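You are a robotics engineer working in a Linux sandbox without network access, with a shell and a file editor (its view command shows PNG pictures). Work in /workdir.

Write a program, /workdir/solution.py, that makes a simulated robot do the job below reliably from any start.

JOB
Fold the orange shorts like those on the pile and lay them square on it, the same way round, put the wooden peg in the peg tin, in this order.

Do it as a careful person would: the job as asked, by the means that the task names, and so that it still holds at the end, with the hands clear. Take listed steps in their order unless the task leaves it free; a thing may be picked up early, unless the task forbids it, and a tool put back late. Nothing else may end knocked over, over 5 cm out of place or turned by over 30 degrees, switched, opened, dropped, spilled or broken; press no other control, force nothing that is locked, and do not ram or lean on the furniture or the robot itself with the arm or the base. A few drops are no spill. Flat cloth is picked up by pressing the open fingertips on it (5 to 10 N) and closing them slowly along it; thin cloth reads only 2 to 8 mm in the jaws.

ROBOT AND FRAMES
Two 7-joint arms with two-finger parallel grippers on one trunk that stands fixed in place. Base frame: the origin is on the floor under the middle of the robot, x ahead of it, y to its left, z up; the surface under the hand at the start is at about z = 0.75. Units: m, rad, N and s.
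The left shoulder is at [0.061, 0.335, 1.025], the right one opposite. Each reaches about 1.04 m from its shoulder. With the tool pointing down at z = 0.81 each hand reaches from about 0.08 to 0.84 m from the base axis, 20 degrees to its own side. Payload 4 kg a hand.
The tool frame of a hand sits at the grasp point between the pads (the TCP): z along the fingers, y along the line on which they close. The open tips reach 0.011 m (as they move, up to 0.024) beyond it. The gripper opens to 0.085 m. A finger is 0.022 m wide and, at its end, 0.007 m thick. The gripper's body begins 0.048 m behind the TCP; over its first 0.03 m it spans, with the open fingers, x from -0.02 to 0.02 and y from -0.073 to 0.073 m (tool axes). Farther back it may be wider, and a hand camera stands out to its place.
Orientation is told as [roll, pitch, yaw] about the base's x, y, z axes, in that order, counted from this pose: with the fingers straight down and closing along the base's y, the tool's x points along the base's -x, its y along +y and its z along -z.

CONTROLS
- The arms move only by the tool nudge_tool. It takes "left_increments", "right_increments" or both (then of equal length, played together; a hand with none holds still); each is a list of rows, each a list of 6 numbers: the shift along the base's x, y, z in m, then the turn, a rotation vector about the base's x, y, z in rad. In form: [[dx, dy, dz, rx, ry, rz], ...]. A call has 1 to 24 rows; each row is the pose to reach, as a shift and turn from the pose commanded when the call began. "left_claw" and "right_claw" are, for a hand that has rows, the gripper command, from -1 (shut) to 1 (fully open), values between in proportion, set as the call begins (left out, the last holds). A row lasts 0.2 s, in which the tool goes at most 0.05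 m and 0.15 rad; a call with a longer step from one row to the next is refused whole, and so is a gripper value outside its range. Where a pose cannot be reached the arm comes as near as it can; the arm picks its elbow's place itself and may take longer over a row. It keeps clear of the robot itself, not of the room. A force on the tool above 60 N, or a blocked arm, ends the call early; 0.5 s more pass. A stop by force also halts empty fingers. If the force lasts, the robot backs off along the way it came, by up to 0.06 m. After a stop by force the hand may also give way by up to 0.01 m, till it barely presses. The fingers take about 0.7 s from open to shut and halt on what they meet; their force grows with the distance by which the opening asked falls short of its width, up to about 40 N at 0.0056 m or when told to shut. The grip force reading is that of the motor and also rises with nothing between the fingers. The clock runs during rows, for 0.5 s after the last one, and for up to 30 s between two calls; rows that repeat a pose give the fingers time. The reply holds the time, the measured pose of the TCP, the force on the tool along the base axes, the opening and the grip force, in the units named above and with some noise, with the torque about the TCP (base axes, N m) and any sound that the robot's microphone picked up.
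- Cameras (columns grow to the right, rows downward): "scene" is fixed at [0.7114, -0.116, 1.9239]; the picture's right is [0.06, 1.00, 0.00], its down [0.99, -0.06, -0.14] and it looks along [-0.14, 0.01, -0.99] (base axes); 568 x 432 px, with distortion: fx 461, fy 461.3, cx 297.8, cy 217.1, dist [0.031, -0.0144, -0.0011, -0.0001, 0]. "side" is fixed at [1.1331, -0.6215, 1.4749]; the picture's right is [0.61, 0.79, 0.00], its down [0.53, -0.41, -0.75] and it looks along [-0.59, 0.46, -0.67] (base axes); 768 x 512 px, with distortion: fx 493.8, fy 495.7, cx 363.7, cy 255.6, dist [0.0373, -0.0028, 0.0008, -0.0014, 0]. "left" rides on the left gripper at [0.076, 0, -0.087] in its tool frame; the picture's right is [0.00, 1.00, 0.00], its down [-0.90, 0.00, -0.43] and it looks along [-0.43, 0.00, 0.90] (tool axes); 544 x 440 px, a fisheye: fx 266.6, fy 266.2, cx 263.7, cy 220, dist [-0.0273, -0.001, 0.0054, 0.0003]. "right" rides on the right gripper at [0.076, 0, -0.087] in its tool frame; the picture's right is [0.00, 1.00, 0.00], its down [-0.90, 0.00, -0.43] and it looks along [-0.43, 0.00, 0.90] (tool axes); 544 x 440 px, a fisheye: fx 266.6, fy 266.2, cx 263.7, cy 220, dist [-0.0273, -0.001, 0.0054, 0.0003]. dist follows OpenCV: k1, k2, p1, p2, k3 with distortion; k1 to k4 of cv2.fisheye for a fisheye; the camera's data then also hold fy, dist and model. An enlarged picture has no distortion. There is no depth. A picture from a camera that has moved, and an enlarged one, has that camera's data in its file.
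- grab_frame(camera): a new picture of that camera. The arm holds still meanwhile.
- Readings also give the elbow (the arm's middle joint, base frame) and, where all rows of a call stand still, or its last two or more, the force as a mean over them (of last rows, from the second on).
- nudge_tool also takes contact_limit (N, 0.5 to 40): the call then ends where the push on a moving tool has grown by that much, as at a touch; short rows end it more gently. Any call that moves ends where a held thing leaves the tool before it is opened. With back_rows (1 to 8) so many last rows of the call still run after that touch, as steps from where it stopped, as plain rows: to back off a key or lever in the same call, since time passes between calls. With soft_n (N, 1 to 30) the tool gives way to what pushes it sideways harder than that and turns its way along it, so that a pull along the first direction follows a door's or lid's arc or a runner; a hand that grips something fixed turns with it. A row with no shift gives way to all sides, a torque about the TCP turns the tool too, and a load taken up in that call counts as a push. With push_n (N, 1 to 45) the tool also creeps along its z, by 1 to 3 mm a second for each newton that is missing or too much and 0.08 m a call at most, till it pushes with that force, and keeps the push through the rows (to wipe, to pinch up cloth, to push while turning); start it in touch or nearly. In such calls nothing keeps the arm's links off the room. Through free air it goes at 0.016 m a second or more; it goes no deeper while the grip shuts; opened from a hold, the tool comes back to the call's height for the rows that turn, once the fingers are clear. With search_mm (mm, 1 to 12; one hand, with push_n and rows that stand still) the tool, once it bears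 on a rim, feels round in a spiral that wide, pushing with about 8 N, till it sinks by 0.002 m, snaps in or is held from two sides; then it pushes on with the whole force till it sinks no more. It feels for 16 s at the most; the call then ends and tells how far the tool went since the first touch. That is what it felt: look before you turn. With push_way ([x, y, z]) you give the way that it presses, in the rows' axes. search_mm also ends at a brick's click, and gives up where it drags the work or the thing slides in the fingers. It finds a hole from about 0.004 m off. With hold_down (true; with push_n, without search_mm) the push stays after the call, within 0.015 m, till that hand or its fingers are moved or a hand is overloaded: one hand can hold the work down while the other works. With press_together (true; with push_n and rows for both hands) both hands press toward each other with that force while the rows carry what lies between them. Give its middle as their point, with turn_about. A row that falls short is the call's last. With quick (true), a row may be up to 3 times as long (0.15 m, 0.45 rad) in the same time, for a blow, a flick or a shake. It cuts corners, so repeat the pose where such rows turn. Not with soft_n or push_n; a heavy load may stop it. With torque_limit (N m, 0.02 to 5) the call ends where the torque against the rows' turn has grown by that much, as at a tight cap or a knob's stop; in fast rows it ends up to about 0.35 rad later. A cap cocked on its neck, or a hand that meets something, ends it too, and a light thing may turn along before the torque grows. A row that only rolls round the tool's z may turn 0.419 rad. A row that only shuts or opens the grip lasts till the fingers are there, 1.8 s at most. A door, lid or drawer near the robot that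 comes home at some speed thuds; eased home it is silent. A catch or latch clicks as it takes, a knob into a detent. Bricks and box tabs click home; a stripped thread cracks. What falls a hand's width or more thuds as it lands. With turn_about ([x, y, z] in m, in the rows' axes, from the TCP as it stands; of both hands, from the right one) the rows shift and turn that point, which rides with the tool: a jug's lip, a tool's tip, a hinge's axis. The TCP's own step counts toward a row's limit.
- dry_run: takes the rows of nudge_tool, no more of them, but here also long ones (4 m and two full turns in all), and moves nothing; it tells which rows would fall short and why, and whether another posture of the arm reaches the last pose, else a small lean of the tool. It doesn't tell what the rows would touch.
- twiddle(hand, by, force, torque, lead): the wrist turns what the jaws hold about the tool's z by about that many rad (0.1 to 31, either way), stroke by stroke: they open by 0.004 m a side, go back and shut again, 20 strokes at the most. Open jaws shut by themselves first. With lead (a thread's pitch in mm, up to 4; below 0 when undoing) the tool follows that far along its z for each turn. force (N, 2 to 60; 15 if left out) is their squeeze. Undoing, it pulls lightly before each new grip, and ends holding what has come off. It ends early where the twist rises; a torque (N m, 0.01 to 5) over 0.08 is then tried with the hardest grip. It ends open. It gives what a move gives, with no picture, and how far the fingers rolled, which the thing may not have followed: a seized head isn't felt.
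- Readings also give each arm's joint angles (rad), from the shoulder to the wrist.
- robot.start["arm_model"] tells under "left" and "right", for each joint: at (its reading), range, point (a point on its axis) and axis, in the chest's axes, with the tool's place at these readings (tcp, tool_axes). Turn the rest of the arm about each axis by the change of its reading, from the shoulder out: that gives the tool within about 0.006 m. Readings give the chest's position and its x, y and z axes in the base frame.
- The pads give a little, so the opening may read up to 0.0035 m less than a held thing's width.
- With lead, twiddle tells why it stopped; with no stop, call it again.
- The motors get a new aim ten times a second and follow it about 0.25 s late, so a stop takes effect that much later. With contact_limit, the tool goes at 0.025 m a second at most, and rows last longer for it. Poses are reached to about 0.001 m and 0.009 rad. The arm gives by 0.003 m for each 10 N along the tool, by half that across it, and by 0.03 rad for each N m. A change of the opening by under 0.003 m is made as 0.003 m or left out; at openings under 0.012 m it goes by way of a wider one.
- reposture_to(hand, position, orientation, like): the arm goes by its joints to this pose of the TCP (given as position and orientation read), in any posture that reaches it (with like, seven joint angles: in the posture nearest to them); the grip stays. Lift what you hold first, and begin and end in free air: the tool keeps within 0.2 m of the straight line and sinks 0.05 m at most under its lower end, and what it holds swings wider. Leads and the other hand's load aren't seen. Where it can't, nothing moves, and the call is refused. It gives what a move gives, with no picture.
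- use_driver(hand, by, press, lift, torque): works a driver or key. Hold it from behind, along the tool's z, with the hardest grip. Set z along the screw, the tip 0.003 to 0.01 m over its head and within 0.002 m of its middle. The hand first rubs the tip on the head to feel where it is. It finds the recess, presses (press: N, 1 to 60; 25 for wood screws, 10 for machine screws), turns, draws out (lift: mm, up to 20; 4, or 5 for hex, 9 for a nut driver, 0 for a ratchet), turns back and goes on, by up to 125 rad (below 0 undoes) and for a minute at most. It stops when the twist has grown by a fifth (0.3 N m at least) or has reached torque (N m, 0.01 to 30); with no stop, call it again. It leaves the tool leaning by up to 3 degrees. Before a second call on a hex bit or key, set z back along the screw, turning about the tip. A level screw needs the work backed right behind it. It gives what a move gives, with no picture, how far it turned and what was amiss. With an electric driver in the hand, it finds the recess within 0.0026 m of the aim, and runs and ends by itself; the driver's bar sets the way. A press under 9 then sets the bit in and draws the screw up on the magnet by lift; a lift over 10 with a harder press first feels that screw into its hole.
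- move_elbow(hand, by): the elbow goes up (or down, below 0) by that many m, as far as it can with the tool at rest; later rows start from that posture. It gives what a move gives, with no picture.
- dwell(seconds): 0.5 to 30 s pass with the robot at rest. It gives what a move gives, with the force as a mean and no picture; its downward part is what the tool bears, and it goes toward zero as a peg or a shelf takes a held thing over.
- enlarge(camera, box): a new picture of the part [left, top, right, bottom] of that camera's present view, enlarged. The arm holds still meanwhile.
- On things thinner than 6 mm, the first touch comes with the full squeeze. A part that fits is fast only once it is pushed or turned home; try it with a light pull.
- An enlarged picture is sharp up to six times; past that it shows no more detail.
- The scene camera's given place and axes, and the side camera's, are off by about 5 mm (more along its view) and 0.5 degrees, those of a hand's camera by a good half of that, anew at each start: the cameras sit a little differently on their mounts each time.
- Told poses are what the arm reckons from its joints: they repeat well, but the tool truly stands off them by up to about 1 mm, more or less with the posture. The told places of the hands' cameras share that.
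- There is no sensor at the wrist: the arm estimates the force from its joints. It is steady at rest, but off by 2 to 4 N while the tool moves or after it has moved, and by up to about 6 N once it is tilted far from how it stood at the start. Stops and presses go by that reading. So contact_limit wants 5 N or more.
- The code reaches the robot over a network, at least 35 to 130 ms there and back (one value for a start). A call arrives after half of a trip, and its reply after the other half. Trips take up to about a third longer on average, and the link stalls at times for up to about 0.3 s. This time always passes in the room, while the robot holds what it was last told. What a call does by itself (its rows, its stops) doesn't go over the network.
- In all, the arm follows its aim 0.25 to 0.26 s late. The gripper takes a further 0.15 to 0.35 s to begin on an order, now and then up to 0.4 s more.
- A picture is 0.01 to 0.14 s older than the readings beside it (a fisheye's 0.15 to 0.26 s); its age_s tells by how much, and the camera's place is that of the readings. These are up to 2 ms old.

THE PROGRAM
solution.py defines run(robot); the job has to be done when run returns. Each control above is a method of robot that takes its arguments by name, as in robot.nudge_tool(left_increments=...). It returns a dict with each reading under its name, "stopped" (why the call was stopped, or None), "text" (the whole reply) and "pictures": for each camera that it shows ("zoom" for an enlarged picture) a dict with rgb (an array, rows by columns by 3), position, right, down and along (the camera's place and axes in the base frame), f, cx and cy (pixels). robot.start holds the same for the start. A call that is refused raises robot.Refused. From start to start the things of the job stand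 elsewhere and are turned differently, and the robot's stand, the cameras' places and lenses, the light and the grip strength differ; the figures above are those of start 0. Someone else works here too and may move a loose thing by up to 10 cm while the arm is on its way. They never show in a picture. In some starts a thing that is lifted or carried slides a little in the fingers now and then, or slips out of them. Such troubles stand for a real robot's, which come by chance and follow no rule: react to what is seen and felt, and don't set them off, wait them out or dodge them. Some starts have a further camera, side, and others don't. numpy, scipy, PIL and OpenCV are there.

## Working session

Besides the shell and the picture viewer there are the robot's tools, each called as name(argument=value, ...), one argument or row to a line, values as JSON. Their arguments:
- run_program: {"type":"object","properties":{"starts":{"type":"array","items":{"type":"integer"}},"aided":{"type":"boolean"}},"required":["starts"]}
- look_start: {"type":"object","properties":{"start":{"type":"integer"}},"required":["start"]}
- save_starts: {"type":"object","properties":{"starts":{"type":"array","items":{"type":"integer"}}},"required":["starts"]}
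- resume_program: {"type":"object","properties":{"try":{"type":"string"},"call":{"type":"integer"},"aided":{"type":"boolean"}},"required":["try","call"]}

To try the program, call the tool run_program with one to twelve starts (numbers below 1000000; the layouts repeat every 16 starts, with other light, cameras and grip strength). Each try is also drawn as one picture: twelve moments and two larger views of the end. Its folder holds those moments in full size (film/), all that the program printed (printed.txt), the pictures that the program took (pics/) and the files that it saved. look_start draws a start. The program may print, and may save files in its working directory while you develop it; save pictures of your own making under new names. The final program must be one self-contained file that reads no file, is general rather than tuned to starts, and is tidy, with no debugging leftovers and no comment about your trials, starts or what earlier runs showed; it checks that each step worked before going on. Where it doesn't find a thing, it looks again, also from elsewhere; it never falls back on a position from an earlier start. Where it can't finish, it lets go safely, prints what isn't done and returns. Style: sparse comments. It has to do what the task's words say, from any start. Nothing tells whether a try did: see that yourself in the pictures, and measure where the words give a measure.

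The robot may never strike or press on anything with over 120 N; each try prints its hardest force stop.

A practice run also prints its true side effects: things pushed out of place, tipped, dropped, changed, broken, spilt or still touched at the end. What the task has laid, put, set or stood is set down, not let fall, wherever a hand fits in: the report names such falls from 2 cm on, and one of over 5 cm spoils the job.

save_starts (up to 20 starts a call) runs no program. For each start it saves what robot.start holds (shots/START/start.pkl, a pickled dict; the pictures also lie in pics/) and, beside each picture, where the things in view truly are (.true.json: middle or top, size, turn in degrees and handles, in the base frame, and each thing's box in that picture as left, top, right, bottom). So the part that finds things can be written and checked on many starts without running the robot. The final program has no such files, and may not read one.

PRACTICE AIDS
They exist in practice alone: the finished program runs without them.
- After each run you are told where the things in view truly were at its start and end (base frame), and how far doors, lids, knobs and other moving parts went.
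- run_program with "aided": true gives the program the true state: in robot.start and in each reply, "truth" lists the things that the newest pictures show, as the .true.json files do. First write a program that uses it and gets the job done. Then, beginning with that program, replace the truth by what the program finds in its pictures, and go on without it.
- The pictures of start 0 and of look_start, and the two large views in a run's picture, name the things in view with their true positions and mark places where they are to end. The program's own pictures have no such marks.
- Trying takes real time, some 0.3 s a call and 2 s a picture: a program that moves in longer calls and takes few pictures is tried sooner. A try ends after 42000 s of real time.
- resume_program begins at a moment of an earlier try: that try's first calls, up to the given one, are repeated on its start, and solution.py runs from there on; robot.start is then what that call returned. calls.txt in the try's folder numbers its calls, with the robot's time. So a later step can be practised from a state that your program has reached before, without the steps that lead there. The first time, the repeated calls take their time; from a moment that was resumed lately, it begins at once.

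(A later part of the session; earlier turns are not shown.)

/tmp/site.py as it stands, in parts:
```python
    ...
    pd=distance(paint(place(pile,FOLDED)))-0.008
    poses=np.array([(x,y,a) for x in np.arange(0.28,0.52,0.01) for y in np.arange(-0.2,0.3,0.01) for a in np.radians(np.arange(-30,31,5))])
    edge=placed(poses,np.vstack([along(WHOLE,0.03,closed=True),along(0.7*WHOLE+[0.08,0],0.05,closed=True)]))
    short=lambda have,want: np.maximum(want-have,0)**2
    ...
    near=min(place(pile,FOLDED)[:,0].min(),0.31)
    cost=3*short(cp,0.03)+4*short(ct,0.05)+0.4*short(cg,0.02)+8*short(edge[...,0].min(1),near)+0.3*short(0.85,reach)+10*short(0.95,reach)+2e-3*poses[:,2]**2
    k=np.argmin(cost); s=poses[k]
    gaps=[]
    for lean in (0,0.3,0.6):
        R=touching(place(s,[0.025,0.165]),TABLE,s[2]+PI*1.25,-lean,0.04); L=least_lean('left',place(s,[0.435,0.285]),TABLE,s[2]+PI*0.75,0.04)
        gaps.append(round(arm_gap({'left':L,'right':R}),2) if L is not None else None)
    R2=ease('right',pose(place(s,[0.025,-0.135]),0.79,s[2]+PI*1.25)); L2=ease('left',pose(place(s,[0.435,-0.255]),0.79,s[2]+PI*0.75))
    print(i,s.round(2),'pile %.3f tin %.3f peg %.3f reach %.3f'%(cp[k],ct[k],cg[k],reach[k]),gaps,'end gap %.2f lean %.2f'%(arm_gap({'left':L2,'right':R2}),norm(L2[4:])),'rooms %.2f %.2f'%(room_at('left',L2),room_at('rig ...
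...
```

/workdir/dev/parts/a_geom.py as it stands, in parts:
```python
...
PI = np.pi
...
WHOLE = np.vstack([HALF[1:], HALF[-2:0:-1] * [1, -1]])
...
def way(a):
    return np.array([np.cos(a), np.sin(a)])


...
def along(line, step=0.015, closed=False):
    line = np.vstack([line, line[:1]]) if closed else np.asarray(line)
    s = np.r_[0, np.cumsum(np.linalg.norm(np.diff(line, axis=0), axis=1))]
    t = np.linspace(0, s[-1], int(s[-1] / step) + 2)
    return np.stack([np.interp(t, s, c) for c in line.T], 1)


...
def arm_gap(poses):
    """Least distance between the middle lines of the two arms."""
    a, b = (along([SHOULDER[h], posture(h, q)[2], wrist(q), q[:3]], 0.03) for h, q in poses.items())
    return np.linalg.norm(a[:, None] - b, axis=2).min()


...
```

View /tmp/s.png

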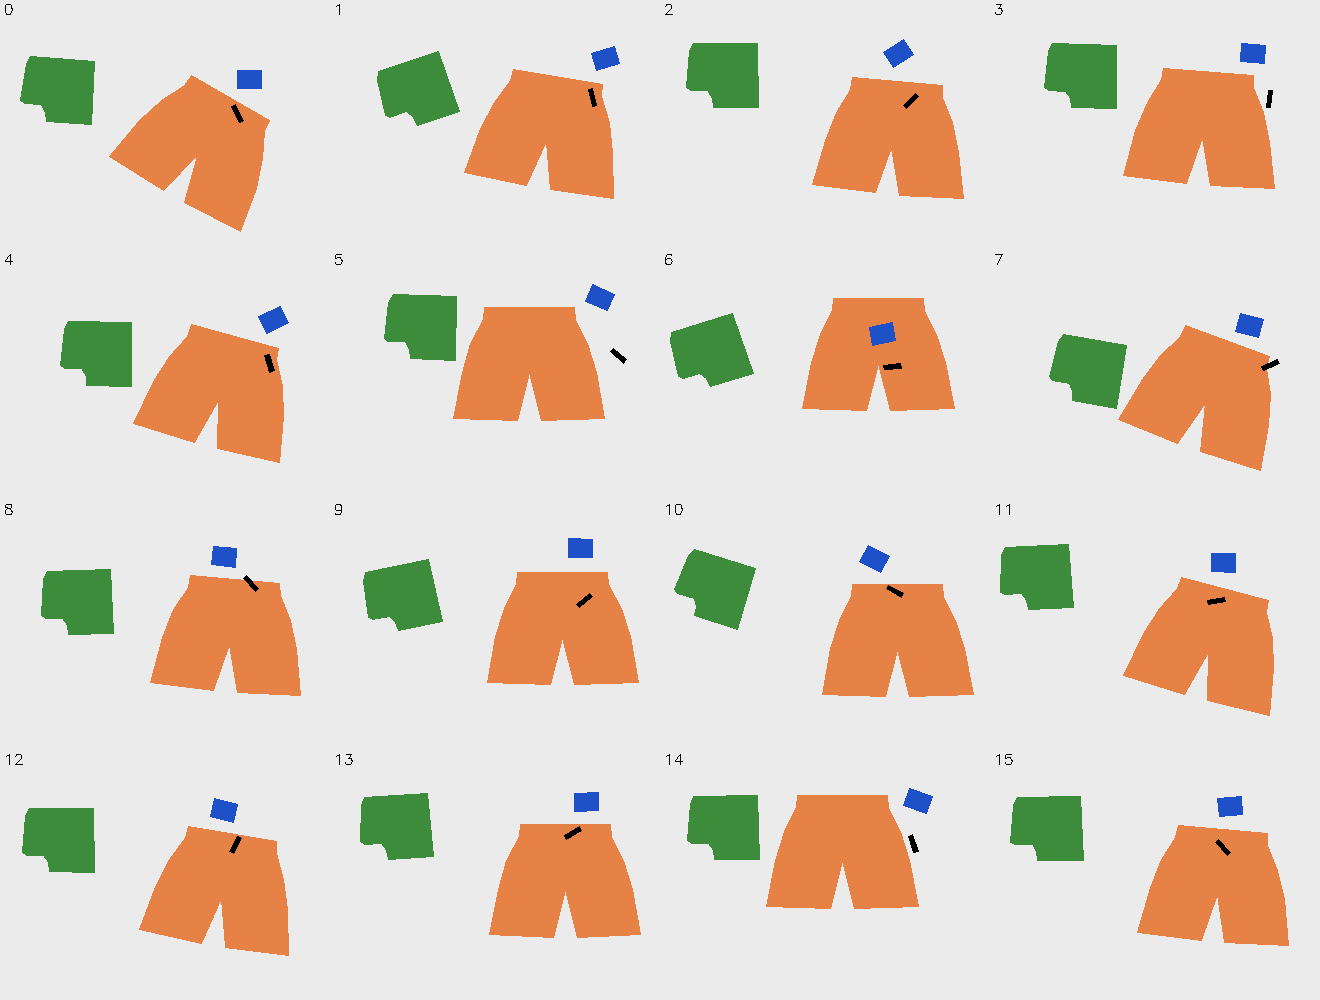

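```bash
cd /workdir; python3 - <<'E'
s=open('/tmp/site.py').read()
s=s.replace("np.vstack([along(WHOLE,0.03,closed=True),along(0.7*WHOLE+[0.08,0],0.05,closed=True)])","np.vstack([along(k*(WHOLE-[0.2,0])+[0.2,0],0.03,closed=True) for k in (1,0.75,0.5)])")
s=s.replace("np.arange(-0.2,0.3,0.01)","np.arange(-0.15,0.21,0.01)")
s=s.replace("cost=3*short(cp,0.03)+4*short(ct,0.05)+0.4*short(cg,0.02)+8*short(edge[...,0].min(1),near)+0.3*short(0.85,reach)+10*short(0.95,reach)+2e-3*poses[:,2]**2",
"cost=3*short(cp,0.03)+4*short(ct,0.04)+0.2*short(cg,0.02)+8*short(edge[...,0].min(1),near)+0.1*short(0.85,reach)+10*short(0.95,reach)+5e-3*poses[:,2]**2+0.2*short(0.78,edge[...,0].max(1))+10*short(0.92,edge[...,0].max(1))+0.05*short(0.05,poses[:,1])")
s=s.replace("for lean in (0,0.3,0.6):","for lean in (0.4,0.7):").replace("s[2]+PI*1.25,-lean","s[2]+PI*1.5,-lean").replace("s[2]+PI*0.75,0.04","s[2]+PI*0.85,0.04")
s=s.replace("0.79,s[2]+PI*1.25))","0.79,s[2]+PI*1.5,0.7*way(s[2]+PI/2)))").replace("round(arm_gap({'left':L,'right':R}),2)","round(float(arm_gap({'left':L,'right':R})),2)")
open('/tmp/site.py','w').write(s)
E
python3 /tmp/site.py
```

```text
0 [0.31 0.   0.  ] pile 0.024 tin 0.040 peg -0.001 reach 0.904 [0.28, 0.35] end gap 0.29 lean 0.66 rooms 0.13 0.10
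1 [0.31 0.16 0.  ] pile 0.032 tin 0.038 peg 0.012 reach 0.809 [0.18, 0.26] end gap 0.26 lean 0.36 rooms 0.22 0.23
2 [0.3  0.   0.09] pile 0.035 tin 0.037 peg 0.014 reach 0.888 [0.3, 0.36] end gap 0.31 lean 0.60 rooms 0.14 0.16
3 [0.32 0.1  0.09] pile 0.021 tin 0.037 peg 0.053 reach 0.846 [0.24, 0.31] end gap 0.30 lean 0.48 rooms 0.21 0.27
4 [0.36 0.14 0.09] pile 0.025 tin 0.035 peg -0.005 reach 0.861 [0.21, 0.29] end gap 0.28 lean 0.54 rooms 0.22 0.40
5 [0.3  0.11 0.09] pile 0.030 tin 0.056 peg 0.060 reach 0.824 [0.23, 0.3] end gap 0.30 lean 0.36 rooms 0.10 0.22
6 [0.3  0.19 0.  ] pile 0.206 tin 0.006 peg 0.028 reach 0.785 [0.17, 0.24] end gap 0.27 lean 0.24 rooms 0.12 0.26
7 [0.42 0.11 0.09] pile 0.010 tin 0.020 peg 0.046 reach 0.928 [0.25, 0.32] end gap 0.25 lean 0.78 rooms 0.16 0.51
8 [ 0.4   0.12 -0.09] pile 0.029 tin 0.032 peg 0.015 reach 0.906 [0.24, 0.31] end gap 0.24 lean 0.66 rooms 0.11 0.36
9 [0.33 0.06 0.09] pile 0.031 tin 0.041 peg -0.008 reach 0.877 [0.26, 0.33] end gap 0.30 lean 0.54 rooms 0.10 0.27
10 [0.43 0.13 0.  ] pile 0.223 tin 0.028 peg -0.006 reach 0.927 [0.25, 0.32] end gap 0.23 lean 0.78 rooms 0.16 0.49
11 [ 0.29 -0.04  0.  ] pile 0.026 tin 0.037 peg 0.001 reach 0.916 [0.3, 0.37] end gap 0.29 lean 0.72 rooms 0.15 0.11
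12 [ 0.4   0.06 -0.17] pile 0.036 tin 0.035 peg 0.005 reach 0.941 [0.25, 0.32] end gap 0.22 lean 0.84 rooms 0.15 0.21
13 [0.3  0.06 0.  ] pile 0.046 tin 0.057 peg 0.002 reach 0.858 [0.25, 0.32] end gap 0.36 lean 0.48 rooms 0.11 0.13
14 [0.29 0.05 0.  ] pile 0.047 tin 0.070 peg 0.034 reach 0.857 [0.25, 0.32] end gap 0.36 lean 0.48 rooms 0.12 0.12
15 [0.3  0.01 0.  ] pile 0.036 tin 0.035 peg -0.004 reach 0.890 [0.27, 0.34] end gap 0.34 lean 0.60 rooms 0.12 0.09
```

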